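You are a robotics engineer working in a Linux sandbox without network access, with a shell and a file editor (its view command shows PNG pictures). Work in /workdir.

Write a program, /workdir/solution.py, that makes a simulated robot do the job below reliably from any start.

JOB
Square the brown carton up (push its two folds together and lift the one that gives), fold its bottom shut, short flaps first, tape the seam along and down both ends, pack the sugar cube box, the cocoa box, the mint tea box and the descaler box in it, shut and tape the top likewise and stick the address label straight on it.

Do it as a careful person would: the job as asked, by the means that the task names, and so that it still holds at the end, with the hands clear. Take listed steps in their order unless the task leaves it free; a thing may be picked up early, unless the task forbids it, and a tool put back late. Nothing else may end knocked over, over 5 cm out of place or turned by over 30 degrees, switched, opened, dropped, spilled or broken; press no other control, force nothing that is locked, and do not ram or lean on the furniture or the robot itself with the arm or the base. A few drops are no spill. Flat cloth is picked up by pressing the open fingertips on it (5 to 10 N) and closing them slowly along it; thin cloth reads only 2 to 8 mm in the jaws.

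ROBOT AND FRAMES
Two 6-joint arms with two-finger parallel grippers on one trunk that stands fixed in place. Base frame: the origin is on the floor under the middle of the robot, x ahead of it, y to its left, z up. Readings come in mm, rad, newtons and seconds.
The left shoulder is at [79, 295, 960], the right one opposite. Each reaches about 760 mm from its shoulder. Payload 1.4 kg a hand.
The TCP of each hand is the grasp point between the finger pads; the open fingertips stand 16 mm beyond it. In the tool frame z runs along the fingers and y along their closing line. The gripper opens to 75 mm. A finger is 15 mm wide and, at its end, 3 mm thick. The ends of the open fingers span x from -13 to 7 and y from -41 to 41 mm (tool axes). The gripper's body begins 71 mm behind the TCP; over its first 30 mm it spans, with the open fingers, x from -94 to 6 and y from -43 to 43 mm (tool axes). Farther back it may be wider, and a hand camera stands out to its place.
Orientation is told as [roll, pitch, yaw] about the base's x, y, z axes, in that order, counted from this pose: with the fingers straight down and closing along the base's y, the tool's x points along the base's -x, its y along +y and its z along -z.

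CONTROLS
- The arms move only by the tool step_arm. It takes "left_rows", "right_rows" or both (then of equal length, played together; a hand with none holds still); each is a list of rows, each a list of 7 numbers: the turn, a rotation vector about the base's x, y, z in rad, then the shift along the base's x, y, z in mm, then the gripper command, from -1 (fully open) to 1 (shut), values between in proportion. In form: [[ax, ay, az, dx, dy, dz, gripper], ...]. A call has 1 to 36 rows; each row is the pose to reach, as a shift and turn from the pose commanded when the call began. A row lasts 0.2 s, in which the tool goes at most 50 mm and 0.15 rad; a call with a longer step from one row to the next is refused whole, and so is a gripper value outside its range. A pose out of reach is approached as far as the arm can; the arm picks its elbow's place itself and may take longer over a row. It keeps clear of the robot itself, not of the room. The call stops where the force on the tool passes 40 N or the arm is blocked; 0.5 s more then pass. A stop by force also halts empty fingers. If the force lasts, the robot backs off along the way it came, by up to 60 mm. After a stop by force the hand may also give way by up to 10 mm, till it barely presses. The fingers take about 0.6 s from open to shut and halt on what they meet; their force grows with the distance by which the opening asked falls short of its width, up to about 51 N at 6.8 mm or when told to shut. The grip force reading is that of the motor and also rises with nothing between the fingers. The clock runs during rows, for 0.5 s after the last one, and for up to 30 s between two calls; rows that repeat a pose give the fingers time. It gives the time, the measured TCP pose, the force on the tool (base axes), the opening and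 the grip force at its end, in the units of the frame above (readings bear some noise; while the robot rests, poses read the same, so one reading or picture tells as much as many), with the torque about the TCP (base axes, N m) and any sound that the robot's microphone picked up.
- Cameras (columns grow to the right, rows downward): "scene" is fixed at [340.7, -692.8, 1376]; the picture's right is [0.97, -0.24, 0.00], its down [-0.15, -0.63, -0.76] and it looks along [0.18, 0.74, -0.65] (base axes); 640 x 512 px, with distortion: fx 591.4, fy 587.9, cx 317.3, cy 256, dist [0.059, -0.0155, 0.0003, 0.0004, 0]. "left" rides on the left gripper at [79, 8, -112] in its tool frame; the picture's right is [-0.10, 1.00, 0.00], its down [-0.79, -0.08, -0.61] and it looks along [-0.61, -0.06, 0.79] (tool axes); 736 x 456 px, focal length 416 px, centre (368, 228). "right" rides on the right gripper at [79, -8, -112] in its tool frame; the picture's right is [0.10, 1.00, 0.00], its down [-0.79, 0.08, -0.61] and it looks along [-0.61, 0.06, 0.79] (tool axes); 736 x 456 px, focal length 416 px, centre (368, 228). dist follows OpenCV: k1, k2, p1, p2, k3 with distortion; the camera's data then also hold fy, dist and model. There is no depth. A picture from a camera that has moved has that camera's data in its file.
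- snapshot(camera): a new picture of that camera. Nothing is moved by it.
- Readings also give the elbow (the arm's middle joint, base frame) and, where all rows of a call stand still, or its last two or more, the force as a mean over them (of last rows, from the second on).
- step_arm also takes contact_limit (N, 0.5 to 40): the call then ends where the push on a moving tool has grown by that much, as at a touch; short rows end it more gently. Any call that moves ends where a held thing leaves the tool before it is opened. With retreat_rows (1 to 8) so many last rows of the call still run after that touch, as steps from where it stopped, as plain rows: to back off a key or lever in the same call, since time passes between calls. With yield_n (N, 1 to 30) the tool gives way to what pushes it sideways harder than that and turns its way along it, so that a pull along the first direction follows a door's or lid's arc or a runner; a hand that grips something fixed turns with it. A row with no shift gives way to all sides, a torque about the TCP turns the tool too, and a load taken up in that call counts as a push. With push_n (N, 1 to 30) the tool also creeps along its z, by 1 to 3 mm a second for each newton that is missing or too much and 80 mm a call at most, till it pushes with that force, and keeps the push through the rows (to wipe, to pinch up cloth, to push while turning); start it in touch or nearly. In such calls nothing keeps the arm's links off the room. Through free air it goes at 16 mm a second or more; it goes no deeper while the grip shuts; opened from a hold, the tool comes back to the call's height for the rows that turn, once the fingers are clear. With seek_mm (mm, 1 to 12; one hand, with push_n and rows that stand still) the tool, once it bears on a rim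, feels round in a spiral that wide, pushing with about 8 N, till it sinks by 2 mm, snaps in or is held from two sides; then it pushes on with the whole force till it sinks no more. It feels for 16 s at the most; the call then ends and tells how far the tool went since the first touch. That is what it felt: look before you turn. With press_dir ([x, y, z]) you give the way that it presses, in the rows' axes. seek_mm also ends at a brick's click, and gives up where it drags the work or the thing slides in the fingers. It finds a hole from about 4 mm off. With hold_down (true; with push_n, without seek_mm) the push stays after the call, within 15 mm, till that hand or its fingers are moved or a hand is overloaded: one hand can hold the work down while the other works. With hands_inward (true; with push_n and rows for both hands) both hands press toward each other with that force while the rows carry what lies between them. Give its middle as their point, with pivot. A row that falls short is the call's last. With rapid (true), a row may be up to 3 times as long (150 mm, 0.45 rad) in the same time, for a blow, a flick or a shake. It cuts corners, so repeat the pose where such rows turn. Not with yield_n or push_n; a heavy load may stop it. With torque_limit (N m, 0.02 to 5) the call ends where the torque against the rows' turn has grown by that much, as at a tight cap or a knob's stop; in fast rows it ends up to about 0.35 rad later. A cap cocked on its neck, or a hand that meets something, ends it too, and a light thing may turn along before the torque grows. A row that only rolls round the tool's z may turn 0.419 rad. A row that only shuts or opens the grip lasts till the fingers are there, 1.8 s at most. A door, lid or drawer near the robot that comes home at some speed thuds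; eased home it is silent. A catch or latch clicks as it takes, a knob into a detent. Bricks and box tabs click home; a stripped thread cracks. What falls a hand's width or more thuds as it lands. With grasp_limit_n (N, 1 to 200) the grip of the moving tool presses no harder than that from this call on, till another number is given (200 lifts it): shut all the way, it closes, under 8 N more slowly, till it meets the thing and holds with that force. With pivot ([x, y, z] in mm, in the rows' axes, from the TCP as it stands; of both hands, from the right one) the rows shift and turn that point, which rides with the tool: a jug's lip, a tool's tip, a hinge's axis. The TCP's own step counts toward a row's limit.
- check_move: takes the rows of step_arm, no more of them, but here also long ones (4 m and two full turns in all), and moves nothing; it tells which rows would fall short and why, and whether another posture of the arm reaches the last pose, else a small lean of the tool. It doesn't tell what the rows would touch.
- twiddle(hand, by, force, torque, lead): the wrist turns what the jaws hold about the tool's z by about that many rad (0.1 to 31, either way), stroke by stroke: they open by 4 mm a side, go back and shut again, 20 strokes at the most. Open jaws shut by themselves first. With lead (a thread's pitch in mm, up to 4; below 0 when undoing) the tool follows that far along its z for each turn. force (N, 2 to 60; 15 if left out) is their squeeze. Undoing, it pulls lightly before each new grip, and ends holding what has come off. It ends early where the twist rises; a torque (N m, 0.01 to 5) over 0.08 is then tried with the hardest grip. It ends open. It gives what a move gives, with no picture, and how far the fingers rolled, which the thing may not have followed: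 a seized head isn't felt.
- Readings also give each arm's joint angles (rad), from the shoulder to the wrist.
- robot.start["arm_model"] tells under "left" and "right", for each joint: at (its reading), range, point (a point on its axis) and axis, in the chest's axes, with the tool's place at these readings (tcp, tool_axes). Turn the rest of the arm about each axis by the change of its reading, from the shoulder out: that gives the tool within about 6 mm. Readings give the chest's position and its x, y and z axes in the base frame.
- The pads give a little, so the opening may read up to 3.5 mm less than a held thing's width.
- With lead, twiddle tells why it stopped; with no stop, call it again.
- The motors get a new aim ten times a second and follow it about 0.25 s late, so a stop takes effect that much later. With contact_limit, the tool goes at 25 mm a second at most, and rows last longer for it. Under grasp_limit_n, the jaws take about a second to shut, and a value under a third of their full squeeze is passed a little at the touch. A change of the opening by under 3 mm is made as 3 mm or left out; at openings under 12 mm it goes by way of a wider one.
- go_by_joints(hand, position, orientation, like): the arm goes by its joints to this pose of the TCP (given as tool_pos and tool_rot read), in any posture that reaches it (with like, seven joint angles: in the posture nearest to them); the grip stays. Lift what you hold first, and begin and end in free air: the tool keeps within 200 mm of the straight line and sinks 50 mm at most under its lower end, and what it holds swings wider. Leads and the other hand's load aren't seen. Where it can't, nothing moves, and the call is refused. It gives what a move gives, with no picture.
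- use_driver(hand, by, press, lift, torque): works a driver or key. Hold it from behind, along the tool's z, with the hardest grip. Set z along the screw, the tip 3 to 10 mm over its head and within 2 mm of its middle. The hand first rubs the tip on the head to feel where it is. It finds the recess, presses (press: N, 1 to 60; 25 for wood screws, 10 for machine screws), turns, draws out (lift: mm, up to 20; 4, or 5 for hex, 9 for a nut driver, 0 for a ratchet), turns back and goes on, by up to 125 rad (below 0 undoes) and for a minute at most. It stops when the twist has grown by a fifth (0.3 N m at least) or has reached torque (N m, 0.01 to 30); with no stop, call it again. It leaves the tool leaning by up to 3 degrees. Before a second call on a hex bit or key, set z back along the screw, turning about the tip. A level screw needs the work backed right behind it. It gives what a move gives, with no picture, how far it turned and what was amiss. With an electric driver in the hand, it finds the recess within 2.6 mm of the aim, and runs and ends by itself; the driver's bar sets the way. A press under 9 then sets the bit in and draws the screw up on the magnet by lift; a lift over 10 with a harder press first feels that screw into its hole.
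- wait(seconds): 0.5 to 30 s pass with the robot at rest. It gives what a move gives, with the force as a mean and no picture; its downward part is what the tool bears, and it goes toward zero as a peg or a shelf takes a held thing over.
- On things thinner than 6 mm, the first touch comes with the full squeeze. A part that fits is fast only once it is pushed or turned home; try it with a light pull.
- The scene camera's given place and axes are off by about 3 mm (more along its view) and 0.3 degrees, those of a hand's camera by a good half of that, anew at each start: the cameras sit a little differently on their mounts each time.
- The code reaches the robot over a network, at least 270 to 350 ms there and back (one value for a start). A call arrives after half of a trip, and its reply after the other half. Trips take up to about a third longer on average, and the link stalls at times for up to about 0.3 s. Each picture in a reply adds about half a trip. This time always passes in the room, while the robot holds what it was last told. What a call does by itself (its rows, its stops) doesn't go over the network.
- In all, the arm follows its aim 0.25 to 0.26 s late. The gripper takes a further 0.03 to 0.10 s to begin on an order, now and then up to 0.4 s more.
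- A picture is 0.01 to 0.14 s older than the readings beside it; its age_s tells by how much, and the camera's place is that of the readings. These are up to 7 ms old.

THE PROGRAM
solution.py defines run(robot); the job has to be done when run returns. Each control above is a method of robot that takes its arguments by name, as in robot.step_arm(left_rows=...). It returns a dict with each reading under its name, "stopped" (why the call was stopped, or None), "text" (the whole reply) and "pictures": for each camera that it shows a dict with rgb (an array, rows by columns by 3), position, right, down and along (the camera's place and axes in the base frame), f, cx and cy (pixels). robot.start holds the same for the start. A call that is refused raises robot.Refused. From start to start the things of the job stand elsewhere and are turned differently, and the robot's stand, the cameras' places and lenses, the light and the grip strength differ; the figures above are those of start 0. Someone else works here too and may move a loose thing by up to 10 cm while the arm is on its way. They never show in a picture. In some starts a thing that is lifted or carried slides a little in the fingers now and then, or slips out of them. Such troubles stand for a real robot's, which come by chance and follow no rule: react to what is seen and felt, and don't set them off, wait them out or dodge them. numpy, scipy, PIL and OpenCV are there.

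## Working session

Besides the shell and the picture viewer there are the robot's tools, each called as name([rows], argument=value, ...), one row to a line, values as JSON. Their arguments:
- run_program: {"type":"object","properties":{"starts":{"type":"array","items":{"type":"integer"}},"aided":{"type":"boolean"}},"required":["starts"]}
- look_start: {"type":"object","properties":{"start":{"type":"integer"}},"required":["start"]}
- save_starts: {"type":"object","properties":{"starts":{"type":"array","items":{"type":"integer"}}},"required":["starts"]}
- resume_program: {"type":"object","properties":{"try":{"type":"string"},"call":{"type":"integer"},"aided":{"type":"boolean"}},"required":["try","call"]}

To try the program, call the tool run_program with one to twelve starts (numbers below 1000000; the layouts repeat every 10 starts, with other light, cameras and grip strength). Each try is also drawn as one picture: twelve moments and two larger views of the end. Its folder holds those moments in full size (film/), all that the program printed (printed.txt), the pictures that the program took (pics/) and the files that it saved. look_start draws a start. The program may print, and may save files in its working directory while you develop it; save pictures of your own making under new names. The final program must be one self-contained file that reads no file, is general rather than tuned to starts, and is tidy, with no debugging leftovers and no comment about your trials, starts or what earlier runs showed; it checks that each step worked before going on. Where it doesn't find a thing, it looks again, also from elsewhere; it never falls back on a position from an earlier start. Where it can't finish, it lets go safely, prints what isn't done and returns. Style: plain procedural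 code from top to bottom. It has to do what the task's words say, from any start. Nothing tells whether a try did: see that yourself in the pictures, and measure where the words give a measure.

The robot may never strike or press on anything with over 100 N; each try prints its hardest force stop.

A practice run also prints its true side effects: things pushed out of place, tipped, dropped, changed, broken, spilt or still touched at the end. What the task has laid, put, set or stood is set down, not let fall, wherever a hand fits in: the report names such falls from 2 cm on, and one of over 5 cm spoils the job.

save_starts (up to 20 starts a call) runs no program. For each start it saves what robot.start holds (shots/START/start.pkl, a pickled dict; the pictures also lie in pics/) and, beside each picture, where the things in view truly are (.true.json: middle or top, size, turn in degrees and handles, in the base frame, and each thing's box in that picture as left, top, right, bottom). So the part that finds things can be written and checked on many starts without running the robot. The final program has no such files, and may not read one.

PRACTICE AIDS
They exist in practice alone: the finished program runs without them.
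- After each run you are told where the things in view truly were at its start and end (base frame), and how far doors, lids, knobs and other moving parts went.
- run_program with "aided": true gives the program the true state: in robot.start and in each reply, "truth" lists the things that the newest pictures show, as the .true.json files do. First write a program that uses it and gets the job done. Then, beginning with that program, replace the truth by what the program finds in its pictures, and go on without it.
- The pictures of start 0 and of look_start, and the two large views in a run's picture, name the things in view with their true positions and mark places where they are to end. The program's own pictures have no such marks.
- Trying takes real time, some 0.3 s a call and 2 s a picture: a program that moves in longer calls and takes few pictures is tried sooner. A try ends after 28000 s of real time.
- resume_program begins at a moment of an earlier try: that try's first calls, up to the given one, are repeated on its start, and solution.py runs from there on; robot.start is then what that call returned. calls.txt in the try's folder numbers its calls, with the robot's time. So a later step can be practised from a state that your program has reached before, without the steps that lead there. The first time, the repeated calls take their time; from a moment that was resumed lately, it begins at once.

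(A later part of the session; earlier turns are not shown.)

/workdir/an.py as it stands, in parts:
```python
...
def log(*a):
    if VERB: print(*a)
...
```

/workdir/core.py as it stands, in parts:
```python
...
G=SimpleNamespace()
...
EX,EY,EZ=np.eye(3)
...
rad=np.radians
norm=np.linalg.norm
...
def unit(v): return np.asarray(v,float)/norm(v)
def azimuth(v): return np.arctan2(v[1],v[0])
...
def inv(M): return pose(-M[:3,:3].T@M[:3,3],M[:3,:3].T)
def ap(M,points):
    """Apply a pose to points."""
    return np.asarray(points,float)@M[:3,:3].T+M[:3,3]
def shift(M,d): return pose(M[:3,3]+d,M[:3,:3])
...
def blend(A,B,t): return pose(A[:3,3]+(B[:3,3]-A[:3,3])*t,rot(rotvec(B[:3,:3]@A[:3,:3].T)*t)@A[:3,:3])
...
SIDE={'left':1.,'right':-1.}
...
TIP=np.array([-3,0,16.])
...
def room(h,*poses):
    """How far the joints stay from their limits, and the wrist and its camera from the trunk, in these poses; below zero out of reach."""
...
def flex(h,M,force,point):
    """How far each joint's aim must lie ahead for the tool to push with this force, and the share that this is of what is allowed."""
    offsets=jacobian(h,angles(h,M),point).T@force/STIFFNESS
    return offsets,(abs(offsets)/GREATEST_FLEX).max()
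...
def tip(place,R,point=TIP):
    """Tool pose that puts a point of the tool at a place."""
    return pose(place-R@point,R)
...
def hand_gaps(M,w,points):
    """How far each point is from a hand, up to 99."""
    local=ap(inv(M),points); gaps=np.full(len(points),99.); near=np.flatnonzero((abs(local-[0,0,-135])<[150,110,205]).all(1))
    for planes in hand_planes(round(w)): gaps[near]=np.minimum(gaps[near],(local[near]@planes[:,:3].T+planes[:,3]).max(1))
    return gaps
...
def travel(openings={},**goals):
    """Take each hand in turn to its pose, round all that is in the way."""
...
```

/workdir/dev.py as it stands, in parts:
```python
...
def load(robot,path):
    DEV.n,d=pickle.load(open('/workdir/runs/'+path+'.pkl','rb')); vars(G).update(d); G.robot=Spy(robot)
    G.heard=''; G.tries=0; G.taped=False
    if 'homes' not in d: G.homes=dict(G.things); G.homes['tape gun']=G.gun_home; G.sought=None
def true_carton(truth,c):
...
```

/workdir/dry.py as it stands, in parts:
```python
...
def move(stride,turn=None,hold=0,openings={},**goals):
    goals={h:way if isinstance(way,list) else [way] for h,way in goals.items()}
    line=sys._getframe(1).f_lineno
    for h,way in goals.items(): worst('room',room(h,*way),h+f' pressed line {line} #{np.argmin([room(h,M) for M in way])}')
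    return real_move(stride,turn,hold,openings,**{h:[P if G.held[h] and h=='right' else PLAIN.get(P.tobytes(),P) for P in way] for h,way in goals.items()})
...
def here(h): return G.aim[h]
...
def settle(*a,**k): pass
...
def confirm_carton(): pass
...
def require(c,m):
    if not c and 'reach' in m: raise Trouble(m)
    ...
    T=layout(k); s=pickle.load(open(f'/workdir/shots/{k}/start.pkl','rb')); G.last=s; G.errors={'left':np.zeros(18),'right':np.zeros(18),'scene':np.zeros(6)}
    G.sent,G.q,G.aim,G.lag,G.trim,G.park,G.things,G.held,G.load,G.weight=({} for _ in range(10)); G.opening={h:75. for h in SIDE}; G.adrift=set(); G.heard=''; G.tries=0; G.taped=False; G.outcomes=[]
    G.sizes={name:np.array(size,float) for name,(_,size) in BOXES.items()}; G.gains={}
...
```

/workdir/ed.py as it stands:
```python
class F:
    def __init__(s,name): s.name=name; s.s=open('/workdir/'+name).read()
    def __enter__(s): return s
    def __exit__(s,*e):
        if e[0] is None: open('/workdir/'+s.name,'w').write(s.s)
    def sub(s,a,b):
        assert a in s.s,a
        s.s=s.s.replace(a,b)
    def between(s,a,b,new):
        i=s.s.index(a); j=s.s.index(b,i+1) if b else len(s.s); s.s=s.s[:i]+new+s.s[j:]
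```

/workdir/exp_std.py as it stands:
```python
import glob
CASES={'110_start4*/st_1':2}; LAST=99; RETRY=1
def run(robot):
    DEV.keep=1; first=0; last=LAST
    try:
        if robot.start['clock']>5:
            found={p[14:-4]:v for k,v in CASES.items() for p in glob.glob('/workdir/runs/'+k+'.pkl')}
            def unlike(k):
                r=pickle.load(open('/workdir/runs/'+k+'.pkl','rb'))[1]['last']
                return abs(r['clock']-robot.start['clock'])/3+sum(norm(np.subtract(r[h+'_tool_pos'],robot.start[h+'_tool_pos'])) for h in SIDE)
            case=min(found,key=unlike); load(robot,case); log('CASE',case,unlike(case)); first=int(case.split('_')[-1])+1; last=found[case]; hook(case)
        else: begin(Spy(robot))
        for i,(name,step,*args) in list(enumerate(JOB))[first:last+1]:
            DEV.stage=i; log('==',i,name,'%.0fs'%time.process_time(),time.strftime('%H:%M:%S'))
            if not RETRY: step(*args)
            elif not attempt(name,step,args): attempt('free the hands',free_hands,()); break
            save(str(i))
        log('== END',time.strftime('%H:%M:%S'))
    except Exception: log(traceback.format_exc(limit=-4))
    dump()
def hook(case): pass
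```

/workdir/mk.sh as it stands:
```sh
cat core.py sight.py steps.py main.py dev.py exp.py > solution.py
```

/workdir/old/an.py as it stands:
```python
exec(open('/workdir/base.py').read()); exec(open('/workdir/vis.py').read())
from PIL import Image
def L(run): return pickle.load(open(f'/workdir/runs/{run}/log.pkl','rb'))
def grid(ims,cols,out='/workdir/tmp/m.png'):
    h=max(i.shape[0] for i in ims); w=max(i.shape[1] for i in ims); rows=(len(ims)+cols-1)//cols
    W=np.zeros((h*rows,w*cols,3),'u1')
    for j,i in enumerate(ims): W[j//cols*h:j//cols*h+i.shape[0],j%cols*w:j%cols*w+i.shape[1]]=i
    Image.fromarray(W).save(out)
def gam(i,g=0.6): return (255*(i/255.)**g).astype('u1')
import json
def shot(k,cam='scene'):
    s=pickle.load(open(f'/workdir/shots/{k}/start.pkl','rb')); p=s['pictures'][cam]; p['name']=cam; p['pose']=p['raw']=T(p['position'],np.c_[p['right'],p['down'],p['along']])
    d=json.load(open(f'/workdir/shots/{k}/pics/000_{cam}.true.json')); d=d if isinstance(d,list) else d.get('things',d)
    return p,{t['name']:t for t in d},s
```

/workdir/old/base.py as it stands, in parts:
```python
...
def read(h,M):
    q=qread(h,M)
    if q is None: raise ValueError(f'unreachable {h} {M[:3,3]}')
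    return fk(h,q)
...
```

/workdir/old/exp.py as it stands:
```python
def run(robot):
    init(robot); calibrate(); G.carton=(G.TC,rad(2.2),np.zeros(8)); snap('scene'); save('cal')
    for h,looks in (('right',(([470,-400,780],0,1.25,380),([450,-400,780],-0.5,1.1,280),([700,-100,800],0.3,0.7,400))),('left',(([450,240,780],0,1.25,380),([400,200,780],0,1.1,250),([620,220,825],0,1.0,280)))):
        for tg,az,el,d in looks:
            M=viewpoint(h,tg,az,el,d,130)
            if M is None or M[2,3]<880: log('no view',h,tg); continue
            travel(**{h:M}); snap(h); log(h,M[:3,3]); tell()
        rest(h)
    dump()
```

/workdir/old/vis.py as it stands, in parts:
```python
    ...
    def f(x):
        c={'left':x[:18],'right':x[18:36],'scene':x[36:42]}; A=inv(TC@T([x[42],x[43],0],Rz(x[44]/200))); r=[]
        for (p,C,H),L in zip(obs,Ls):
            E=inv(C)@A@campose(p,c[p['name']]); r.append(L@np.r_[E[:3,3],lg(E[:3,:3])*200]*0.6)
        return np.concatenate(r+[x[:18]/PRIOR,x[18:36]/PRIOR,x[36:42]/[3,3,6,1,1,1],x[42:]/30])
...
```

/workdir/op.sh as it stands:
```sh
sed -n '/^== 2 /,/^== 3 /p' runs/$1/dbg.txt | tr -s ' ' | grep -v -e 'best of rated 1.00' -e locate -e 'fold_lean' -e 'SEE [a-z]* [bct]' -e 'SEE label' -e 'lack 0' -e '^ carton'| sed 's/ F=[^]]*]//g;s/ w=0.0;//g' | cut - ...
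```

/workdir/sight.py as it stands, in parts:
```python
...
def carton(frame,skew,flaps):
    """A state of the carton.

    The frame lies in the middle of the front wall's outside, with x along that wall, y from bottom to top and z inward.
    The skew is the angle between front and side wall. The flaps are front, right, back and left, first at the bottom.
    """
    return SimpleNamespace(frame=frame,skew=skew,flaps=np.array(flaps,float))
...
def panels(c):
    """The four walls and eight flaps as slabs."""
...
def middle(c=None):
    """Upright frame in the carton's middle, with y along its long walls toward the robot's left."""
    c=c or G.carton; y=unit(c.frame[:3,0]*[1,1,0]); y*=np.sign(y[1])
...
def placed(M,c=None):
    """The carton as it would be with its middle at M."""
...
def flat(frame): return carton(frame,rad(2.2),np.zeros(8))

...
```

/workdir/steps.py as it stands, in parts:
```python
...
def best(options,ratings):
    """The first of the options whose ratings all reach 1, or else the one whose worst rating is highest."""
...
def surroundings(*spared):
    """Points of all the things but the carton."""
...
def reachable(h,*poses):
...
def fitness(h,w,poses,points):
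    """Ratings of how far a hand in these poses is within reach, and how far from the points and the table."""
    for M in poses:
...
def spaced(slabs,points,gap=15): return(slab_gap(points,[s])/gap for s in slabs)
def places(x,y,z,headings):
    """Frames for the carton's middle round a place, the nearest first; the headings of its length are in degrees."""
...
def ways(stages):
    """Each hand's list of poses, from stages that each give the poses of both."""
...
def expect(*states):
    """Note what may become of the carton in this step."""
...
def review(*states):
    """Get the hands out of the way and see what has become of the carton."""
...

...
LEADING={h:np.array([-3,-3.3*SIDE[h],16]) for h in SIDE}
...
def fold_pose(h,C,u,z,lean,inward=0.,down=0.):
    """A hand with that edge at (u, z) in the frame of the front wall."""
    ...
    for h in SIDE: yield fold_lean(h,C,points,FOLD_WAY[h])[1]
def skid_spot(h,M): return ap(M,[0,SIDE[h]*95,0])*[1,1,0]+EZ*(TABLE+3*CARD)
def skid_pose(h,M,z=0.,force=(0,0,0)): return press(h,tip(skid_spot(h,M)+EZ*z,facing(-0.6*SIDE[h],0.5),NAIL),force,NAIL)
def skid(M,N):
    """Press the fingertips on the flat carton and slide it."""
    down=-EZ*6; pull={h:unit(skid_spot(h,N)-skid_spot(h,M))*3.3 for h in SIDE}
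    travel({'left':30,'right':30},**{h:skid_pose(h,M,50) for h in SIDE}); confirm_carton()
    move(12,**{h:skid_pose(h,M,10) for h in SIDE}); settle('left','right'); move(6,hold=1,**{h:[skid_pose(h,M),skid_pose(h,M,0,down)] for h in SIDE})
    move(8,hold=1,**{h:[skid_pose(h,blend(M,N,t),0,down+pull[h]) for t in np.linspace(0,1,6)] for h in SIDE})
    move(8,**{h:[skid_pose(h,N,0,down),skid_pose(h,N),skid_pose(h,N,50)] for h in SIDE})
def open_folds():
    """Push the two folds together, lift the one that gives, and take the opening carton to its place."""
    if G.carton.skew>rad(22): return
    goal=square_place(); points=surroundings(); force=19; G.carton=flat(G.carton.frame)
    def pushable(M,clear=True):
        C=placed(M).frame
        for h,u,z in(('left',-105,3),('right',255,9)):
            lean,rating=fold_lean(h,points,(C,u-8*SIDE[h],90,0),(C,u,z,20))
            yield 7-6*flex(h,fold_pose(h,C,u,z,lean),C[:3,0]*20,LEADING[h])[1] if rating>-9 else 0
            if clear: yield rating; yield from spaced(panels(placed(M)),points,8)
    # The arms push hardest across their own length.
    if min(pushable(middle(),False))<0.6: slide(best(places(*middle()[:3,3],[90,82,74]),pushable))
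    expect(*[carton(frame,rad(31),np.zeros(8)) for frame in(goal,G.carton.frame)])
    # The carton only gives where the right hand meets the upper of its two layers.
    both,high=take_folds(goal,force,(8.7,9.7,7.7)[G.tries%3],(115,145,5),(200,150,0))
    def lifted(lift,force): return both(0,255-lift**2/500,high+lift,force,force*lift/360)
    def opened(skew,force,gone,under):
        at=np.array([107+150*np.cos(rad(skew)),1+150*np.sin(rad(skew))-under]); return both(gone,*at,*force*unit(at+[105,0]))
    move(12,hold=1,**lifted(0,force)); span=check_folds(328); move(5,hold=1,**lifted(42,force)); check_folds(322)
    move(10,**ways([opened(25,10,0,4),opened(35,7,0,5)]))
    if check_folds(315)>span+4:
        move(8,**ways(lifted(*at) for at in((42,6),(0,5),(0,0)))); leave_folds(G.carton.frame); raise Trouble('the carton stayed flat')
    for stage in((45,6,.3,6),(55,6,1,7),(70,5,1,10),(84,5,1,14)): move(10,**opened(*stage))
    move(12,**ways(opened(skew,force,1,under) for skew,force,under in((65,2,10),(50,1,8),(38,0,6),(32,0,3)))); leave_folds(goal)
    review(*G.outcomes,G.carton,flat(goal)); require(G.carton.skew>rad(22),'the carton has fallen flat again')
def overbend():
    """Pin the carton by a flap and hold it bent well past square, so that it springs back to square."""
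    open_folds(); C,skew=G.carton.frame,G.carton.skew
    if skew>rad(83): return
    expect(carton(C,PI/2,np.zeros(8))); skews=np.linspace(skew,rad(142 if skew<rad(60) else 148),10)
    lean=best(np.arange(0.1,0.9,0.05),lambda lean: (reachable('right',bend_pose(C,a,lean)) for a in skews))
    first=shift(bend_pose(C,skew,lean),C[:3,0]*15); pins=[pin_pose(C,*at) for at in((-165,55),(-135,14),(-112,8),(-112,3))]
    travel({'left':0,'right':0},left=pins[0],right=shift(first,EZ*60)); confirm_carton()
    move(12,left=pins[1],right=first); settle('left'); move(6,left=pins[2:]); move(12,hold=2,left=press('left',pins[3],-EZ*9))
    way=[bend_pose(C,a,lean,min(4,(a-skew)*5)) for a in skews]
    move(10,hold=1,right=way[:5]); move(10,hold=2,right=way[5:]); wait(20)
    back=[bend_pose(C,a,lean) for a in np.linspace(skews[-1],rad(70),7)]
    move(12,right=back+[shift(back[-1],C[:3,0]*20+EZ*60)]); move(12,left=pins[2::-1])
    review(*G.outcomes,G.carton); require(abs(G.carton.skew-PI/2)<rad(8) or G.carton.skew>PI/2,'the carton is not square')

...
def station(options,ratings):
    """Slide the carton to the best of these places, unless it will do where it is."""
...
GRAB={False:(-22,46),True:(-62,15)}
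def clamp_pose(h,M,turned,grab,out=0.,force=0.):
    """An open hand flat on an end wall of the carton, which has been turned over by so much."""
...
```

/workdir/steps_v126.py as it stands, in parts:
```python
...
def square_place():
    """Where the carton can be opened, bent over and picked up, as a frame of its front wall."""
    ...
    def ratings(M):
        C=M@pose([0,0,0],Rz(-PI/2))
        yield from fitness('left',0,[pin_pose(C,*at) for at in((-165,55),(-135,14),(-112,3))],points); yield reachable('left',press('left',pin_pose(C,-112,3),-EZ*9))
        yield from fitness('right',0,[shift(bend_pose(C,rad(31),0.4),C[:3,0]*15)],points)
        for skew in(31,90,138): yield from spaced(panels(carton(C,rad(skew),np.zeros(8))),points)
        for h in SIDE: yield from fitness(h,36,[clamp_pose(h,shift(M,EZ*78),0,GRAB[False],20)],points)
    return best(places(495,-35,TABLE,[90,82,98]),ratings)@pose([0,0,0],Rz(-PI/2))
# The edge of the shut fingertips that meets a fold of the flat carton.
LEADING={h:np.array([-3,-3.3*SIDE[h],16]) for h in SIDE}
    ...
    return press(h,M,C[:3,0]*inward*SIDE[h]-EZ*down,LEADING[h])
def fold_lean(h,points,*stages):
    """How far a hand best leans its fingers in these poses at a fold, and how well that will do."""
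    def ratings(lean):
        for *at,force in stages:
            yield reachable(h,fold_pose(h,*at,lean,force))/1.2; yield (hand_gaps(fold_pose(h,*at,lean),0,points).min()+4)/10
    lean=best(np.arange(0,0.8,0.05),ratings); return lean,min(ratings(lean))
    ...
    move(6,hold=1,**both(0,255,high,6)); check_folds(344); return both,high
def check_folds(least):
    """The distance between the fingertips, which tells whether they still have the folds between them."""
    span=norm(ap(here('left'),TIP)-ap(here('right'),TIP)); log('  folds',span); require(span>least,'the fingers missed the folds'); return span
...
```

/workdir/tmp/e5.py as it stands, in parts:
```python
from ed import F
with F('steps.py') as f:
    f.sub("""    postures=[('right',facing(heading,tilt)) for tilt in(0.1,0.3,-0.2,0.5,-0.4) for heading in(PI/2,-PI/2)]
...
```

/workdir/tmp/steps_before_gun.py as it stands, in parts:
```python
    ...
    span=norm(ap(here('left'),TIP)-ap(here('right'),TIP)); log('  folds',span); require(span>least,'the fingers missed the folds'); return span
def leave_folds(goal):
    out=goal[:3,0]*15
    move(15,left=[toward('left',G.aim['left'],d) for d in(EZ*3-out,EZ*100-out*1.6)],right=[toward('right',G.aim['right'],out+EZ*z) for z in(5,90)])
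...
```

```bash
cd /workdir && python3 - <<'EOF'
from ed import F
new=open('steps.py').read(); skid=new[new.index('def skid_spot'):new.index('def open_folds():')]
open('steps.py','w').write(open('steps_v126.py').read())
with F('steps.py') as f:
    f.between("def skid(M,N):","def open_folds():",skid)
    f.between("def fold_lean(h,points,*stages):","def check_folds(least):",'''# Where each hand has that edge on its way to the flat carton's fold, and how hard it pushes there.
FOLD_WAY={'left':((-113,90,0),(-112,3,0),(-105,3,19)),'right':((263,90,0),(262,2,0),(254,35,0),(255,9,19))}
def fold_lean(h,points,*parts):
    """How far a hand best leans its fingers at a fold, and how well that will do. Each part is a frame of the front wall with stages in it."""
    def ratings(lean):
        for C,stages in parts:
            for *at,force in stages:
                M=fold_pose(h,C,*at,lean); yield reachable(h,M,fold_pose(h,C,*at,lean,force))/1.2; yield (hand_gaps(M,0,points).min()+2)/12
                # The arms push hardest across their own length.
                if force>15 and room(h,M)>0: yield (force/flex(h,M,C[:3,0]*force,LEADING[h])[1]-13)/6
    lean=best(np.arange(0,0.8,0.05),ratings); return lean,min(ratings(lean))
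def fold_leans(C,goal,points):
    """The lean of the left hand, and of the right one at first and at last, each with its rating."""
    yield fold_lean('left',points,(C,FOLD_WAY['left']),(goal,((-107,3,12),(-135,60,0))))
    yield fold_lean('right',points,(C,FOLD_WAY['right'])); yield fold_lean('right',points,(goal,((115,145,5),(200,150,0))))
def take_folds(goal,rise):
    """Set the fingertips against both folds of the flat carton, which is to go to a goal as it opens.

    The left hand rests on the table and the right one is raised by rise.
    Returns a function for the poses of both hands on that way, and the height of the right hand's tip.
    """
    C=G.carton.frame; left,early,late=(lean for lean,_ in fold_leans(C,goal,surroundings()))
    def beside(gap,low,high): return {'left':fold_pose('left',C,-105-gap,low,left),'right':fold_pose('right',C,255+gap,high,early)}
    def found(h): return ap(inv(C)@here(h),LEADING[h])
    travel({'left':0,'right':0},**beside(8,90,90)); confirm_carton(); move(15,**beside(8,15,14)); settle('left','right')
    move(4,hold=1,**beside(7,10*left-15,10*early-10)); low=found('left')[2]; wanted=found('right')[2]+rise; high=wanted-2; log('  table',low,wanted,left,early)
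    def both(gone,u,z,inward,down=0.):
        frame=blend(C,goal,gone); weight=2+inward/5*(gone==0)
        return {'left':fold_pose('left',frame,-105,low,left,inward+2*(gone>0),weight),'right':fold_pose('right',frame,u,z,early+(late-early)*gone,inward,down)}
    move(4,left=[fold_pose('left',C,-112,low,left,0,3),both(0,255,high,1)['left']],right=[fold_pose('right',C,262,high,early)]*2); settle('right')
    for _ in range(6):
        move(4,hold=1,right=both(0,255,high,3)['right']); u,_,z=found('right'); off=z-wanted; log('  contact',u,off,found('left')[0])
        if abs(off)<0.9 and u-found('left')[0]>348: break
        if abs(off)<0.9: wanted-=1; off+=1
        move(4,hold=1,right=[both(0,*at,0)['right'] for at in((255,high),(263,high),(263,high-0.8*off))]); high-=0.8*off
    move(6,hold=1,**both(0,255,high,6)); check_folds(344); return both,high
''')
    f.between("    def pushable(M,clear=True):","    expect(*[carton(frame,rad(31)",'''    def pushable(M):
        yield from spaced(panels(placed(M)),points,8)
        for _,rating in fold_leans(placed(M).frame,goal,points): yield rating
    station(places(*ap(goal,[90,0,0])[:2],middle()[2,3],[90,82,98,74]),pushable)
''')
    f.sub("take_folds(goal,force,(8.7,9.7,7.7)[G.tries%3],(115,145,5),(200,150,0))","take_folds(goal,(8.7,9.7,7.7)[G.tries%3])")
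    f.sub("""        for h in SIDE: yield from fitness(h,36,[clamp_pose(h,shift(M,EZ*78),0,GRAB[False],20)],points)
""","""        for h in SIDE: yield from fitness(h,36,[clamp_pose(h,shift(M,EZ*78),0,GRAB[False],20)],points)
        yield fold_lean('left',points,(C,FOLD_EXIT['left']))[1]
""")
    f.sub("""def fold_lean(h,points,*parts):""","""FOLD_EXIT={'left':((-107,3,12),(-135,60,0)),'right':((115,145,5),(200,150,0))}
def fold_lean(h,points,*parts):""")
    f.sub("(goal,((-107,3,12),(-135,60,0))))","(goal,FOLD_EXIT['left']))"); f.sub("(goal,((115,145,5),(200,150,0))))","(goal,FOLD_EXIT['right']))")
EOF
cat > t1.py <<'EOF'
exec(open('an.py').read()); VERB=False
import time
for s in range(50,60):
    DEV.n,d=pickle.load(open(f'runs/126_start{s}/st_1.pkl','rb')); vars(G).update(d); points=surroundings(); t=time.time()
    VERB=False; LINES=[]; log=lambda *a: LINES.append(a)
    goal=square_place(); g=LINES[-1]
    def pushable(M):
        yield from spaced(panels(placed(M)),points,8)
        for _,rating in fold_leans(placed(M).frame,goal,points): yield rating
    M=best(places(*ap(goal,[90,0,0])[:2],middle()[2,3],[90,82,98,74]),pushable); r=np.array(list(pushable(M))); C=placed(M).frame
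    p=np.array(list(pushable(middle())))
    print(s,'goal',goal[:2,3],round(np.degrees(azimuth(-goal[:3,0]))),g[0][-5:],middle()[:2,3],round(np.degrees(azimuth(middle()[:3,1]))),'%.2f@%d'%(p.min(),p.argmin()),'->',M[:2,3],round(np.degrees(azimuth(M[:3,1]))),'%.2f@%d/%d'%(r.min(),r.argmin(),len(r)),list(fold_leans(C,goal,points)),'%.0fs'%(time.time()-t))
EOF
python3 t1.py | sed 's/np.float64//g' | sed -E 's/([0-9]\.[0-9]{2})[0-9]+/\1/g'
```

```text
50 goal [495. -50.] 82  1.00 [ 484.7 -134.6] 73 0.95@10 -> [ 482.5 -139.1] 82 0.95@13/15 [((0.05), (1.21)), ((0.25), (0.95)), ((0.0), (2.08))] 1s
51 goal [495. -35.] 82  1.00 [500.8 -67.4] 69 0.49@10 -> [482.5 -79.1] 82 0.97@12/15 [((0.15), (0.97)), ((0.45), (1.00)), ((0.0), (2.03))] 2s
52 goal [495.  -5.] 90  0.89 [459.4 -32.6] 90 0.95@13 -> [495. -65.] 82 0.99@13/15 [((0.5), (1.12)), ((0.70), (0.99)), ((0.05), (1.35))] 5s
53 goal [ 480. -110.] 90  0.56 [ 473.1 -118.6] 81 -0.20@12 -> [ 450. -170.] 90 1.19@13/15 [((0.0), (1.40)), ((0.70), (1.19)), ((0.0), (1.41))] 5s
54 goal [ 495. -125.] 98  0.39 [ 403.4 -131.7] 90 0.94@12 -> [ 432.5 -169.1] 82 1.00@12/15 [((0.45), (0.99)), ((0.65), (1.06)), ((0.2), (1.21))] 14s
55 goal [495. -80.] 90  1.00 [ 533.  -189.9] 106 -0.62@13 -> [ 495. -170.] 90 0.96@13/15 [((0.0), (1.61)), ((0.5), (0.95)), ((0.05), (1.29))] 1s
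56 goal [495. -65.] 90  0.95 [432.1 -86.4] 109 0.22@12 -> [ 480. -125.] 82 1.04@14/15 [((0.30), (1.04)), ((0.60), (1.16)), ((0.05), (1.03))] 4s
57 goal [ 495. -110.] 82  1.00 [ 514.2 -106.4] 82 -0.40@12 -> [ 482.5 -169.1] 90 1.12@13/15 [((0.1), (1.27)), ((0.5), (1.11)), ((0.0), (2.15))] 3s
58 goal [495. -35.] 98  0.65 [441.9 -77.7] 104 -0.24@13 -> [537.5 -79.1] 98 1.03@13/15 [((0.75), (1.03)), ((0.25), (1.03)), ((0.2), (1.51))] 12s
59 goal [495. -50.] 90  1.00 [ 451.3 -117.5] 83 1.04@13 -> [ 480. -125.] 82 1.04@14/15 [((0.05), (1.67)), ((0.75), (1.07)), ((0.1), (1.03))] 2s
```

```bash
cd /workdir && python3 - <<'EOF'
from ed import F
with F('steps.py') as f:
    f.sub("""                M=fold_pose(h,C,*at,lean); yield reachable(h,M,fold_pose(h,C,*at,lean,force))/1.2; yield (hand_gaps(M,0,points).min()+2)/12
                # The arms push hardest across their own length.
                if force>15 and room(h,M)>0: yield (force/flex(h,M,C[:3,0]*force,LEADING[h])[1]-13)/6
""","""                yield reachable(h,fold_pose(h,C,*at,lean,force))/1.2; yield (hand_gaps(fold_pose(h,C,*at,lean),0,points).min()+2)/12
""")
    f.sub("""        for _,rating in fold_leans(placed(M).frame,goal,points): yield rating
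""","""        C=placed(M).frame
        for h,(lean,rating) in zip(('left','right','right'),fold_leans(C,goal,points)):
            yield rating
            # The arms push hardest across their own length.
            yield 7-6*flex(h,fold_pose(h,C,*FOLD_WAY[h][-1][:2],lean),C[:3,0]*force,LEADING[h])[1]
""")
EOF
python3 - <<'EOF'
s=open('/workdir/t1.py').read()
s=s.replace("""        for _,rating in fold_leans(placed(M).frame,goal,points): yield rating
""","""        C=placed(M).frame
        for h,(lean,rating) in zip(('left','right'),fold_leans(C,goal,points)):
            yield rating
            yield 7-6*flex(h,fold_pose(h,C,*FOLD_WAY[h][-1][:2],lean),C[:3,0]*19,LEADING[h])[1] if rating>0 else 0
""")
open('/workdir/t1.py','w').write(s)
EOF
python3 t1.py | sed 's/np.float64//g' | sed -E 's/([0-9]\.[0-9]{2})[0-9]+/\1/g'
```

```text
50 goal [495. -50.] 82  1.00 [ 484.7 -134.6] 73 0.95@10 -> [ 482.5 -139.1] 82 0.95@14/16 [((0.05), (1.21)), ((0.25), (0.95)), ((0.0), (2.08))] 1s
51 goal [495. -35.] 82  1.00 [500.8 -67.4] 69 0.49@10 -> [482.5 -79.1] 82 0.97@12/16 [((0.15), (0.97)), ((0.45), (1.00)), ((0.0), (2.03))] 2s
52 goal [495.  -5.] 90  0.89 [459.4 -32.6] 90 0.95@14 -> [495. -65.] 82 0.99@14/16 [((0.5), (1.12)), ((0.70), (0.99)), ((0.05), (1.35))] 5s
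53 goal [ 480. -110.] 90  0.56 [ 473.1 -118.6] 81 -0.20@12 -> [ 450. -170.] 90 1.19@14/16 [((0.0), (1.48)), ((0.70), (1.19)), ((0.0), (1.41))] 6s
54 goal [ 495. -125.] 98  0.39 [ 403.4 -131.7] 90 0.94@12 -> [ 432.5 -169.1] 82 1.00@12/16 [((0.45), (0.99)), ((0.65), (1.06)), ((0.2), (1.21))] 15s
55 goal [495. -80.] 90  1.00 [ 533.  -189.9] 106 -1.42@13 -> [ 495. -170.] 90 0.96@14/16 [((0.0), (1.61)), ((0.5), (0.95)), ((0.05), (1.29))] 1s
56 goal [495. -65.] 90  0.95 [432.1 -86.4] 109 -1.11@13 -> [ 480. -125.] 82 1.05@12/16 [((0.30), (1.04)), ((0.60), (1.16)), ((0.05), (1.03))] 5s
57 goal [ 495. -110.] 82  1.00 [ 514.2 -106.4] 82 -0.40@12 -> [ 482.5 -169.1] 90 1.12@14/16 [((0.1), (1.27)), ((0.5), (1.11)), ((0.0), (2.15))] 4s
58 goal [495. -35.] 98  0.65 [441.9 -77.7] 104 -0.24@14 -> [537.5 -79.1] 98 1.03@14/16 [((0.75), (1.03)), ((0.25), (1.03)), ((0.2), (1.51))] 12s
59 goal [495. -50.] 90  1.00 [ 451.3 -117.5] 83 1.04@14 -> [ 480. -125.] 82 1.08@14/16 [((0.05), (1.67)), ((0.75), (1.07)), ((0.1), (1.03))] 2s
```

```bash
cd /workdir && python3 - <<'EOF'
from ed import F
with F('steps.py') as f:
    f.between("        C=placed(M).frame\n        for h,(lean,rating) in zip(('left','right','right')","    station(places(*ap(goal,[90,0,0])","""        C=placed(M).frame
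        for h,(lean,rating) in zip(SIDE,fold_leans(C,goal,points)):
            yield rating
            # The arms push hardest across their own length.
            if rating>0: yield 7-6*flex(h,fold_pose(h,C,*FOLD_WAY[h][-1][:2],lean),C[:3,0]*force,LEADING[h])[1]
""")
EOF
cp exp_std.py exp.py; sed -i "s#^CASES=.*#CASES={'126_start5*/st_1':3}; LAST=99; RETRY=1#" exp.py; sh mk.sh; grep SAVED runs/126_start5[1689]/dbg.txt | grep ' 1 call'
```

```text
runs/126_start51/dbg.txt:SAVED 1 call 62
runs/126_start56/dbg.txt:SAVED 1 call 63
runs/126_start58/dbg.txt:SAVED 1 call 64
runs/126_start59/dbg.txt:SAVED 1 call 62
```

resume_program(try="126_start57", call=62, aided=true)

```text
start 57: the program ran to its end; ended at 376 s after 82 calls; force stops 0; side effects: none; picture: runs/128_start57/film.png
truly, at the start (base frame, mm): sugar cube box middle [405.0, 127.0, 768.0], turned 2.0 degrees; brown carton inside top [484.0, -27.0, 828.0], turned -98.0 degrees; cocoa box middle [400.0, 220.0, 770.0], turned -14.0 degrees; mint tea box middle [521.0, 132.0, 770.0], turned -21.0 degrees; descaler box middle [527.0, 240.0, 765.0], turned 16.0 degrees; address label middle [688.0, 152.0, 825.0], turned -100.0 degrees; brown carton back bottom flap middle [419.0, -169.0, 761.0], turned to 0.0 degrees (shut 90.0, open 0.0); brown carton right bottom flap middle [418.0, -199.0, 754.0], turned to -0.0 degrees (shut 90.0, open 0.0); brown carton front bottom flap middle [440.0, -20.0, 752.0], turned to 0.0 degrees (shut 90.0, open 0.0); brown carton left bottom flap middle [448.0, 9.0, 758.0], turned to 0.0 degrees (shut 90.0, open 0.0); brown carton back wall middle [506.0, -181.0, 761.0], turned to 178.0 degrees (shut 90.0, open 0.0); brown carton right wall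 middle [502.0, -211.0, 754.0], turned to 2.0 degrees (shut 90.0, open 0.0); brown carton left wall middle [532.0, -3.0, 758.0], turned to 2.0 degrees (shut 90.0, open 0.0); brown carton back top flap middle [594.0, -194.0, 761.0], turned to 0.0 degrees (shut 90.0, open 0.0); teal t-shirt middle [488.0, 492.0, 799.0], its own corners (two of the hem, then the upper outer ends) [[495.0, 400.0, 758.0], [470.0, 503.0, 757.0], [611.0, 412.0, 767.0], [428.0, 425.0, 756.0]], the middle of its top edge [519.0, 601.0, 759.0], 12% lying open; brown carton right top flap middle [586.0, -223.0, 754.0], turned to -0.0 degrees (shut 90.0, open 0.0)
truly, at the end (base frame, mm): brown carton middle [486.0, -106.0, 752.0], turned -95.0 degrees; sugar cube box middle [405.0, 127.0, 768.0], turned 2.0 degrees; cocoa box middle [400.0, 220.0, 770.0], turned -14.0 degrees; mint tea box middle [521.0, 132.0, 770.0], turned -21.0 degrees; descaler box middle [527.0, 240.0, 765.0], turned 16.0 degrees; address label middle [688.0, 152.0, 825.0], turned -100.0 degrees; teal t-shirt middle [488.0, 492.0, 799.0], its own corners (two of the hem, then the upper outer ends) [[495.0, 400.0, 758.0], [470.0, 503.0, 757.0], [611.0, 412.0, 767.0], [428.0, 425.0, 756.0]], the middle of its top edge [519.0, 601.0, 759.0], 12% lying open; kit crate middle [510.0, 501.0, 792.0], turned 0.0 degrees
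truly, parts that move: brown carton back bottom flap turns from 90 (shut) to 0 (open) degrees: 0 at the start, 0 to 0 on the way, 0 at the end; brown carton right bottom flap turns from 90 (shut) to 0 (open) degrees: -0 at the start, -0 to -0 on the way, 0 at the end; brown carton front bottom flap turns from 90 (shut) to 0 (open) degrees: 0 at the start, 0 to 0.1 on the way, -0 at the end; brown carton left bottom flap turns from 90 (shut) to 0 (open) degrees: 0 at the start, 0 to 0 on the way, 0 at the end; brown carton back wall turns from 90 (shut) to 0 (open) degrees: 178 at the start, 45 to 178 on the way, 87.6 at the end; brown carton right wall turns from 90 (shut) to 0 (open) degrees: 2 at the start, 2 to 135 on the way, 92.4 at the end; brown carton left wall turns from 90 (shut) to 0 (open) degrees: 2 at the start, 2 to 77.9 on the way, 27 at the end; brown carton back top flap turns from 90 (shut) to 0 (open) degrees: 0 at the start, 0 to 0 on the way, 0 at the end
Could not open the carton: the carton stayed flat.
```

```bash
cd /workdir && sh op.sh 128_start57 | grep -v route | head -90
```

```text
== 2 open the carton 1s 12:23:49
 skid [ 514.2 -106.4] [ 482.5 -169.1] [82. 90.]
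#63 t=131 L [524.3 -10.6 827.5] e=[-1.8 0.9 0.5] w=29.6; 
#64 t=137 R [ 498.3 -201.9 827.8] e=[-1.3 -0.5 0.8] w=30.0; 
 SEE carton [ 514. -107. 756.] 82 sk 2 [0 0 0 0 0 0 0 0] err [-3. 0.2 -0.3] 0.1 true sk 2 [0 0 0 0 0 0 0 0] tilt 0
#66 t=139 L [525.9 -11.1 789.6] e=[-0.2 0.3 2.6] w=29.6; R [ 499. -202.1 788.2] e=[-0.7 -0.7 1.2] w=30.0; 
#67 t=140 L [523.1 -9.2 782.8] e=[-3.2 2.4 -4.4] w=29.6; R [ 498.6 -200.4 785.3] e=[-1.2 1. -1.7] w=30.0; 
#68 t=142 L [528.2 -12.5 786.8] e=[ 2.1 -1.1 -0.1] w=29.6; R [ 500.8 -199.9 787.5] e=[1.1 1.4 0.5] w=30.0; 
#69 t=143 L [526.5 -11.3 786.1] e=[ 0.4 0.2 -0.9] w=29.6; R [ 499.7 -200.5 786.6] e=[ 0. 0.8 -0.4] w=30.0; 
#70 t=146 L [524.3 -11.2 773.3] e=[ 20.9 -16.6 29. ] w=29.6; R [ 498.6 -202.2 775. ] e=[26. 6.7 20.5] w=30.0; 
#71 t=150 L [470.3 -76.9 771.4] e=[23.6 -4. 26.2] w=29.3; R [ 483.6 -270.2 777.1] e=[36.4 15.5 24.1] w=30.0; 
#72 t=154 L [477.6 -74.6 818.4] e=[-3.9 -1.3 -8.7] w=29.6; R [ 481.5 -266.7 823.3] e=[ 0.2 -1.9 -3.7] w=30.0; 
#73 t=160 L [ 232.2 525.8 1005.9] e=[1.2 1.4 1.7] w=29.6; 
#74 t=164 R [ 120.4 -568. 999.2] e=[-2.1 -2.9 -0.9] w=30.0; 
 SEE carton [ 481. -167. 755.] 94 sk 2 [0 0 0 0 0 0 0 0]
#76 t=171 L [463.3 30.4 851.7] e=[ 1.5 -0.3 -0.4] 
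#77 t=175 R [ 478.6 -359.2 845.7] e=[-4.7 2.5 -3. ] 
 SEE carton [ 481. -166. 755.] 94 sk 2 [0 0 0 0 0 0 0 0] err [-3.1 0.9 -0.9] 0.5 true sk 2 [0 0 0 0 0 0 0 0] tilt 0
#79 t=178 L [463.2 28.7 777.7] e=[ 1.5 -2.1 0.7] R [ 481.2 -360.5 772.1] e=[-2.2 1.3 -0.5] 
#80 t=179 L [463.3 29.4 778.3] e=[ 1.6 -1.4 1.2] R [ 482.4 -361.9 771. ] e=[-0.9 -0. -1.6] 
#81 t=180 L [459.1 31.1 773.5] e=[-2.8 0.5 -3.7] R [ 482.2 -361.2 772.1] e=[-1.1 0.6 -0.5] 
#82 t=182 L [459.5 31.8 775.3] e=[-2.4 1.2 -1.9] 
#83 t=184 L [462.5 30.4 759.3] e=[ 0.7 0.7 11.2] R [ 483.2 -360.2 765.4] e=[-0. 0.8 10. ] 
 table -2.832593537820511 15.737800438599148 0.1 0.7000000000000001
#84 t=187 L [460.7 25.9 760. ] e=[2.9 2.1 8.3] R [ 483.7 -360.6 771.1] e=[ 0.5 0.3 -1.2] 
#85 t=189 R [ 474.9 -342.5 768.3] e=[-0.7 -6. -3. ] 
 contact 242.40192621413976 -6.047614059338947 -108.35800966924195
#86 t=192 R [ 482.2 -361.1 772.6] e=[-1.3 0.8 -4.6] 
#87 t=195 R [ 474.8 -343.4 772.3] e=[-0.8 -6.8 -3.8] 
 contact 243.26246110248314 -2.0013552049707517 -107.6364253830725
#88 t=198 R [ 484.8 -362.5 778.8] e=[ 1.4 -0.7 0.1] 
#89 t=200 R [ 474.4 -343.7 774.8] e=[-1.3 -7.2 -3. ] 
 contact 243.586719338926 0.4382744479283218 -107.28186652859185
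#90 t=202 L [460.2 24.1 760.2] e=[ 2.1 22.9 -0.4] R [ 473.3 -342.2 774.3] e=[ 5.7 -23.2 -3.2] 
 folds 355.01117062093516
#91 t=204 L [459.3 19.6 761.4] e=[ 7.6 74.8 -26. ] R [ 470.3 -337.5 772.4] e=[ 42.6 -87.4 -13.1] 
 folds 345.18847964053754
#92 t=207 L [459.2 18.7 761.5] e=[ 7.4 73.8 -25.9] R [ 471.3 -329.6 816.8] e=[ 49.8 -81.1 -3. ] 
 folds 340.9024762426445
#93 t=210 L [460.4 22.9 760.2] e=[ 2.4 25.2 -1.8] R [ 478.7 -328.3 836.1] e=[ 20.9 -37.3 3. ] 
 folds 349.5543251032471
#94 t=213 L [462.5 26.7 759.7] e=[ 5. -1.7 9.6] R [ 486.7 -356.4 781.6] e=[ 4.1 -2.6 3. ] 
#95 t=216 L [449.8 52. 846.5] e=[-6.6 -0.1 -3.9] R [ 484.3 -369. 864.3] e=[ 0.3 -0.2 -4.5] 
TROUBLE the carton stayed flat []
#96 t=217 L [445.5 51.4 845.3] e=[-4.2 -0.5 -1.2] R [ 485.4 -370.4 862. ] e=[ 1.2 -1.4 -2.1] 
#97 t=219 L [441.1 72.7 882.7] e=[-3. 0.9 -3.9] 
#98 t=221 R [ 456.6 -384.4 894. ] e=[ 0.4 -1.5 -2.6] 
#99 t=225 L [ 230.1 521.3 1002.8] e=[-1.2 -3.1 -1.4] 
#100 t=229 R [ 120.6 -566.3 997.9] e=[-1.8 -1. -2.3] 
 SEE carton [ 482. -161. 758.] 94 sk 3 [0 0 0 0 0 0 0 0]
#103 t=241 L [464.3 37. 849.3] e=[ 0.1 0.7 -2.8] 
#104 t=245 R [ 484.7 -358.2 846.4] e=[ 1.3 -1.5 -3.3] 
 SEE carton [ 484. -160. 756.] 94 sk 2 [0 0 0 0 0 0 0 0] err [-1.4 1. -2.2] 0.8 true sk 4 [0 0 0 0 0 0 0 0] tilt 0
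#106 t=248 L [464. 38.6 779.4] e=[-0.2 2.2 2.3] R [ 483.2 -358. 772.8] e=[-0.2 -1.3 -0.9] 
#107 t=249 L [462.8 37.5 777.2] e=[-1.5 1.2 0. ] R [ 482.2 -356.5 771.4] e=[-1.2 0.1 -2.2] 
#108 t=250 L [464.3 36.6 775.5] e=[ 0.1 0.3 -1.6] R [ 483.2 -355.9 772.3] e=[-0.1 0.7 -1.4] 
#109 t=251 L [462.9 35.7 774.9] e=[-1.5 -0.6 -2.2] R [ 483.2 -355.9 772.3] e=[-0.2 0.7 -1.4] 
#110 t=254 L [464.9 34.3 759.2] e=[ 0.6 -1.3 11.2] R [ 483.6 -356.1 765.5] e=[ 0.4 -0.6 9.8] 
 table -2.769345060887108 15.525315135959465 0.1 0.6000000000000001
#111 t=257 L [464.5 25.1 760.3] e=[ 4.3 -4.6 8.6] R [ 483.6 -355.7 772.2] e=[ 0.3 -0.1 -1.1] 
#112 t=259 R [ 478.5 -342.9 772.7] e=[ 2.7 -11.6 -0.2] 
 contact 248.56587868463237 -2.509179928753312 -101.79395145299377
#113 t=262 R [ 484.9 -356.1 777. ] e=[1.6 0.6 1.9] 
#114 t=264 R [ 478.4 -343. 774.5] e=[ 2.6 -11.7 -0.4] 
 contact 248.71929725772037 -0.7507395239811654 -101.83653893816043
#115 t=266 L [463.3 23.2 760.3] e=[ 3.2 16.2 0.1] R [ 477.7 -342.4 774. ] e=[ 9.7 -28.4 -1.3] 
 folds 354.09778860543855
#116 t=269 L [462.7 19.6 761.1] e=[ 10.1 68.7 -24.8] R [ 474.2 -336.4 772.2] e=[ 44.2 -90.4 -13.6] 
 folds 343.88512555206427
#117 t=271 L [462.1 18.8 761.1] e=[ 9.5 67.9 -24.8] R [ 475.3 -327.1 820. ] e=[ 50.7 -82.6 -0.8] 
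 folds 339.00514912663886
#118 t=274 L [464.3 23.5 760.4] e=[ 4.4 19.9 -1.2] R [ 478.3 -321.1 840.4] e=[ 18.7 -34.5 3.9] 
 folds 342.9467977191528
#119 t=275 L [465.8 19.9 760.5] e=[-5.9 32.1 -8.7] R [ 470.5 -307.4 863.7] e=[ 10.9 -22.2 3.8] 
#120 t=278 L [483.7 3.8 759.9] e=[-8.5 34.4 -5. ] R [ 464.5 -299.9 882.7] e=[ 1.5 -15.6 1.9] 
#121 t=279 L [485.4 4. 759.8] e=[-8.8 28.8 -2.7] R [ 467.7 -266.2 894. ] e=[ -0.7 -10.4 -0.4] 
#122 t=281 L [485.9 3.7 760.3] e=[-8.6 27.6 -1.8] R [ 472.4 -232.4 896.4] e=[ -0.9 -10.3 -0.9] 
#123 t=284 L [486.9 6.1 759.2] e=[-14.5 6.8 6. ] R [ 457.4 -350.3 843.8] e=[-0.8 -0.4 2.4] 
#124 t=287 L [501.1 18.7 847.3] e=[-3. -4.7 -5.5] R [ 456.5 -365.8 929.7] e=[ 0.3 -1. -1.7] 
#125 t=293 L [ 231.9 525.5 1005.2] e=[1. 1.1 1. ] 
#126 t=296 R [ 121.3 -564.5 1002.2] e=[-1.1 0.8 2. ] 
 SEE carton [ 477. -174. 787.] 85 sk 27 [0 0 0 0 0 0 0 0]
SAVED 2 call 127
== 3 square the carton 15s 12:25:24
```

```bash
cd /workdir && python3 - <<'EOF'
from ed import F
with F('steps.py') as f:
    f.sub("def take_folds(goal,rise):","def take_folds(goal):")
    f.sub("The left hand rests on the table and the right one is raised by rise.","The left hand rests on the table. The carton only gives where the right one meets the upper of its two layers.")
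    f.sub("wanted=found('right')[2]+rise; high=wanted-2;","wanted=found('right')[2]+G.rise; high=wanted-1;")
    f.between("def check_folds(least):","def leave_folds(goal):",'''def check_folds(least):
    """The distance between the fingertips, which tells whether they still have the folds between them."""
    span=norm(ap(here('left'),TIP)-ap(here('right'),TIP)); log('  folds',span); G.rise-=span<least
    require(span>least,'the fingers slipped over the folds'); return span
''')
    f.between("def open_folds():","def overbend():",'''def lift_fold(goal,force):
    """Push the two folds together, lift the one that gives, and take the opening carton to the goal."""
    expect(*[carton(frame,rad(31),np.zeros(8)) for frame in(goal,G.carton.frame)]); both,high=take_folds(goal)
    def lifted(lift,force): return both(0,255-lift**2/500,high+lift,force,force*lift/360)
    def opened(skew,force,gone,under):
        at=np.array([107+150*np.cos(rad(skew)),1+150*np.sin(rad(skew))-under]); return both(gone,*at,*force*unit(at+[105,0]))
    move(12,hold=1,**lifted(0,force)); span=check_folds(328); move(5,hold=1,**lifted(42,force)); check_folds(322)
    move(10,**ways([opened(25,10,0,4),opened(35,7,0,5)]))
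    if check_folds(315)>span+4:
        move(8,**ways(lifted(*at) for at in((42,6),(0,5),(0,0)))); leave_folds(G.carton.frame); G.rise+=1; log('  FLAT')
    else:
        for stage in((45,6,.3,6),(55,6,1,7),(70,5,1,10),(84,5,1,14)): move(10,**opened(*stage))
        move(12,**ways(opened(skew,force,1,under) for skew,force,under in((65,2,10),(50,1,8),(38,0,6),(32,0,3)))); leave_folds(goal)
    review(*G.outcomes,G.carton,flat(goal))
def open_folds():
    """Slide the flat carton to where both hands can get at its folds, and open it."""
    goal=square_place(); points=surroundings(); force=19
    def pushable(M):
        C=placed(M).frame; yield from spaced(panels(placed(M)),points,8)
        for h,(lean,rating) in zip(SIDE,fold_leans(C,goal,points)):
            yield rating
            # The arms push hardest across their own length.
            if rating>0: yield 7-6*flex(h,fold_pose(h,C,*FOLD_WAY[h][-1][:2],lean),C[:3,0]*force,LEADING[h])[1]
    for _ in range(3):
        if G.carton.skew>rad(22): return
        G.carton=flat(G.carton.frame); station(places(*ap(goal,[90,0,0])[:2],middle()[2,3],[90,82,98,74]),pushable); lift_fold(goal,force)
    require(G.carton.skew>rad(22),'the carton stays flat')
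''')
    f.sub("    open_folds(); C,skew=G.carton.frame,G.carton.skew\n","    if G.carton.skew<rad(22): open_folds()\n    C,skew=G.carton.frame,G.carton.skew\n")
with F('main.py') as f:
    f.sub("G.taped=False\n","G.taped=False; G.rise=9.\n")
with F('dev.py') as f:
    f.sub("G.heard=''; G.tries=0; G.taped=False","G.heard=''; G.tries=0; G.taped=False; G.rise=9.")
EOF
sed -i "s/G.taped=False; G.outcomes=\[\]/G.taped=False; G.rise=9.; G.outcomes=[]/" dry.py
sed -i "s#^CASES=.*#CASES={'126_start5*/st_1':2}; LAST=99; RETRY=1#" exp.py; sh mk.sh
cat > op2.sh <<'EOF'
for r in "$@"; do echo "--- $r"; sed -n '/^== 2 /,/^== 3 /p' runs/$r/dbg.txt | grep -e '^  table' -e 'skid' -e TROUBLE -e 'contact' -e '^  folds' -e FLAT -e Error | tr -s ' ' | sed -E 's/([0-9]\.[0-9])[0-9]+/\1/g; s/contact/c/; s/folds/f/' | cut -c1-110 | tr '\n' '|' ; echo; done
EOF
```

```text
(no output)
```

resume_program(try="126_start59", call=62, aided=true)

```text
start 59: the program ran to its end; ended at 171 s after 26 calls; force stops 0; side effects: none; picture: runs/129_start59/film.png
truly, at the start (base frame, mm): brown carton middle [457.0, -44.0, 752.0], turned -97.0 degrees; sugar cube box middle [348.0, 178.0, 768.0], turned -21.0 degrees; brown carton inside top [412.0, -38.0, 828.0], turned -97.0 degrees; cocoa box middle [351.0, 278.0, 770.0], turned 5.0 degrees; mint tea box middle [507.0, 197.0, 770.0], turned -14.0 degrees; descaler box middle [509.0, 302.0, 765.0], turned 36.0 degrees; address label middle [631.0, 236.0, 825.0], turned -85.0 degrees; brown carton front bottom flap middle [368.0, -32.0, 752.0], turned to 0.0 degrees (shut 90.0, open 0.0); brown carton left bottom flap middle [376.0, -3.0, 758.0], turned to 0.0 degrees (shut 90.0, open 0.0); brown carton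 back bottom flap middle [349.0, -181.0, 761.0], turned to 0.0 degrees (shut 90.0, open 0.0); brown carton right bottom flap middle [349.0, -211.0, 754.0], turned to -0.0 degrees (shut 90.0, open 0.0); brown carton left wall middle [460.0, -14.0, 758.0], turned to 2.0 degrees (shut 90.0, open 0.0); brown carton back wall middle [437.0, -192.0, 761.0], turned to 178.0 degrees (shut 90.0, open 0.0); brown carton right wall middle [433.0, -223.0, 754.0], turned to 2.0 degrees (shut 90.0, open 0.0); brown carton left top flap middle [545.0, -25.0, 758.0], turned to 0.0 degrees (shut 90.0, open 0.0); brown carton front top flap middle [545.0, -55.0, 752.0], turned to 0.0 degrees (shut 90.0, open 0.0)
truly, at the end (base frame, mm): brown carton middle [486.0, -48.0, 752.0], turned -89.0 degrees; sugar cube box middle [348.0, 178.0, 768.0], turned -21.0 degrees; brown carton inside top [442.0, -48.0, 828.0], turned -89.0 degrees; cocoa box middle [351.0, 278.0, 770.0], turned 5.0 degrees; mint tea box middle [507.0, 197.0, 770.0], turned -14.0 degrees; descaler box middle [509.0, 302.0, 765.0], turned 36.0 degrees; address label middle [631.0, 236.0, 825.0], turned -85.0 degrees; teal t-shirt middle [438.0, 542.0, 799.0], its own corners (two of the hem, then the upper outer ends) [[445.0, 450.0, 758.0], [420.0, 553.0, 757.0], [562.0, 462.0, 767.0], [378.0, 475.0, 756.0]], the middle of its top edge [469.0, 651.0, 759.0], 12% lying open; kit crate middle [460.0, 551.0, 792.0], turned 0.0 degrees; red tape gun middle [453.0, -399.0, 779.0], turned -2.0 degrees; brown carton right bottom flap middle [403.0, -219.0, 791.0], turned to -0.0 degrees (shut 90.0, open 0.0); brown carton back bottom flap middle [399.0, -177.0, 834.0], turned to 0.0 degrees (shut 90.0, open 0.0)
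truly, parts that move: brown carton front bottom flap turns from 90 (shut) to 0 (open) degrees: 0 at the start, 0 to 0 on the way, 0 at the end; brown carton left bottom flap turns from 90 (shut) to 0 (open) degrees: 0 at the start, 0 to 0 on the way, 0 at the end; brown carton back bottom flap turns from 90 (shut) to 0 (open) degrees: 0 at the start, 0 to 0 on the way, 0 at the end; brown carton right bottom flap turns from 90 (shut) to 0 (open) degrees: -0 at the start, -0 to -0 on the way, -0 at the end; brown carton left wall turns from 90 (shut) to 0 (open) degrees: 2 at the start, 2 to 87.8 on the way, 31.5 at the end; brown carton back wall turns from 90 (shut) to 0 (open) degrees: 178 at the start, 92.2 to 178 on the way, 148.5 at the end; brown carton right wall turns from 90 (shut) to 0 (open) degrees: 2 at the start, 2 to 87.8 on the way, 31.5 at the end; brown carton left top flap turns from 90 (shut) to 0 (open) degrees: 0 at the start, 0 to 0 on the way, 0 at the end
```

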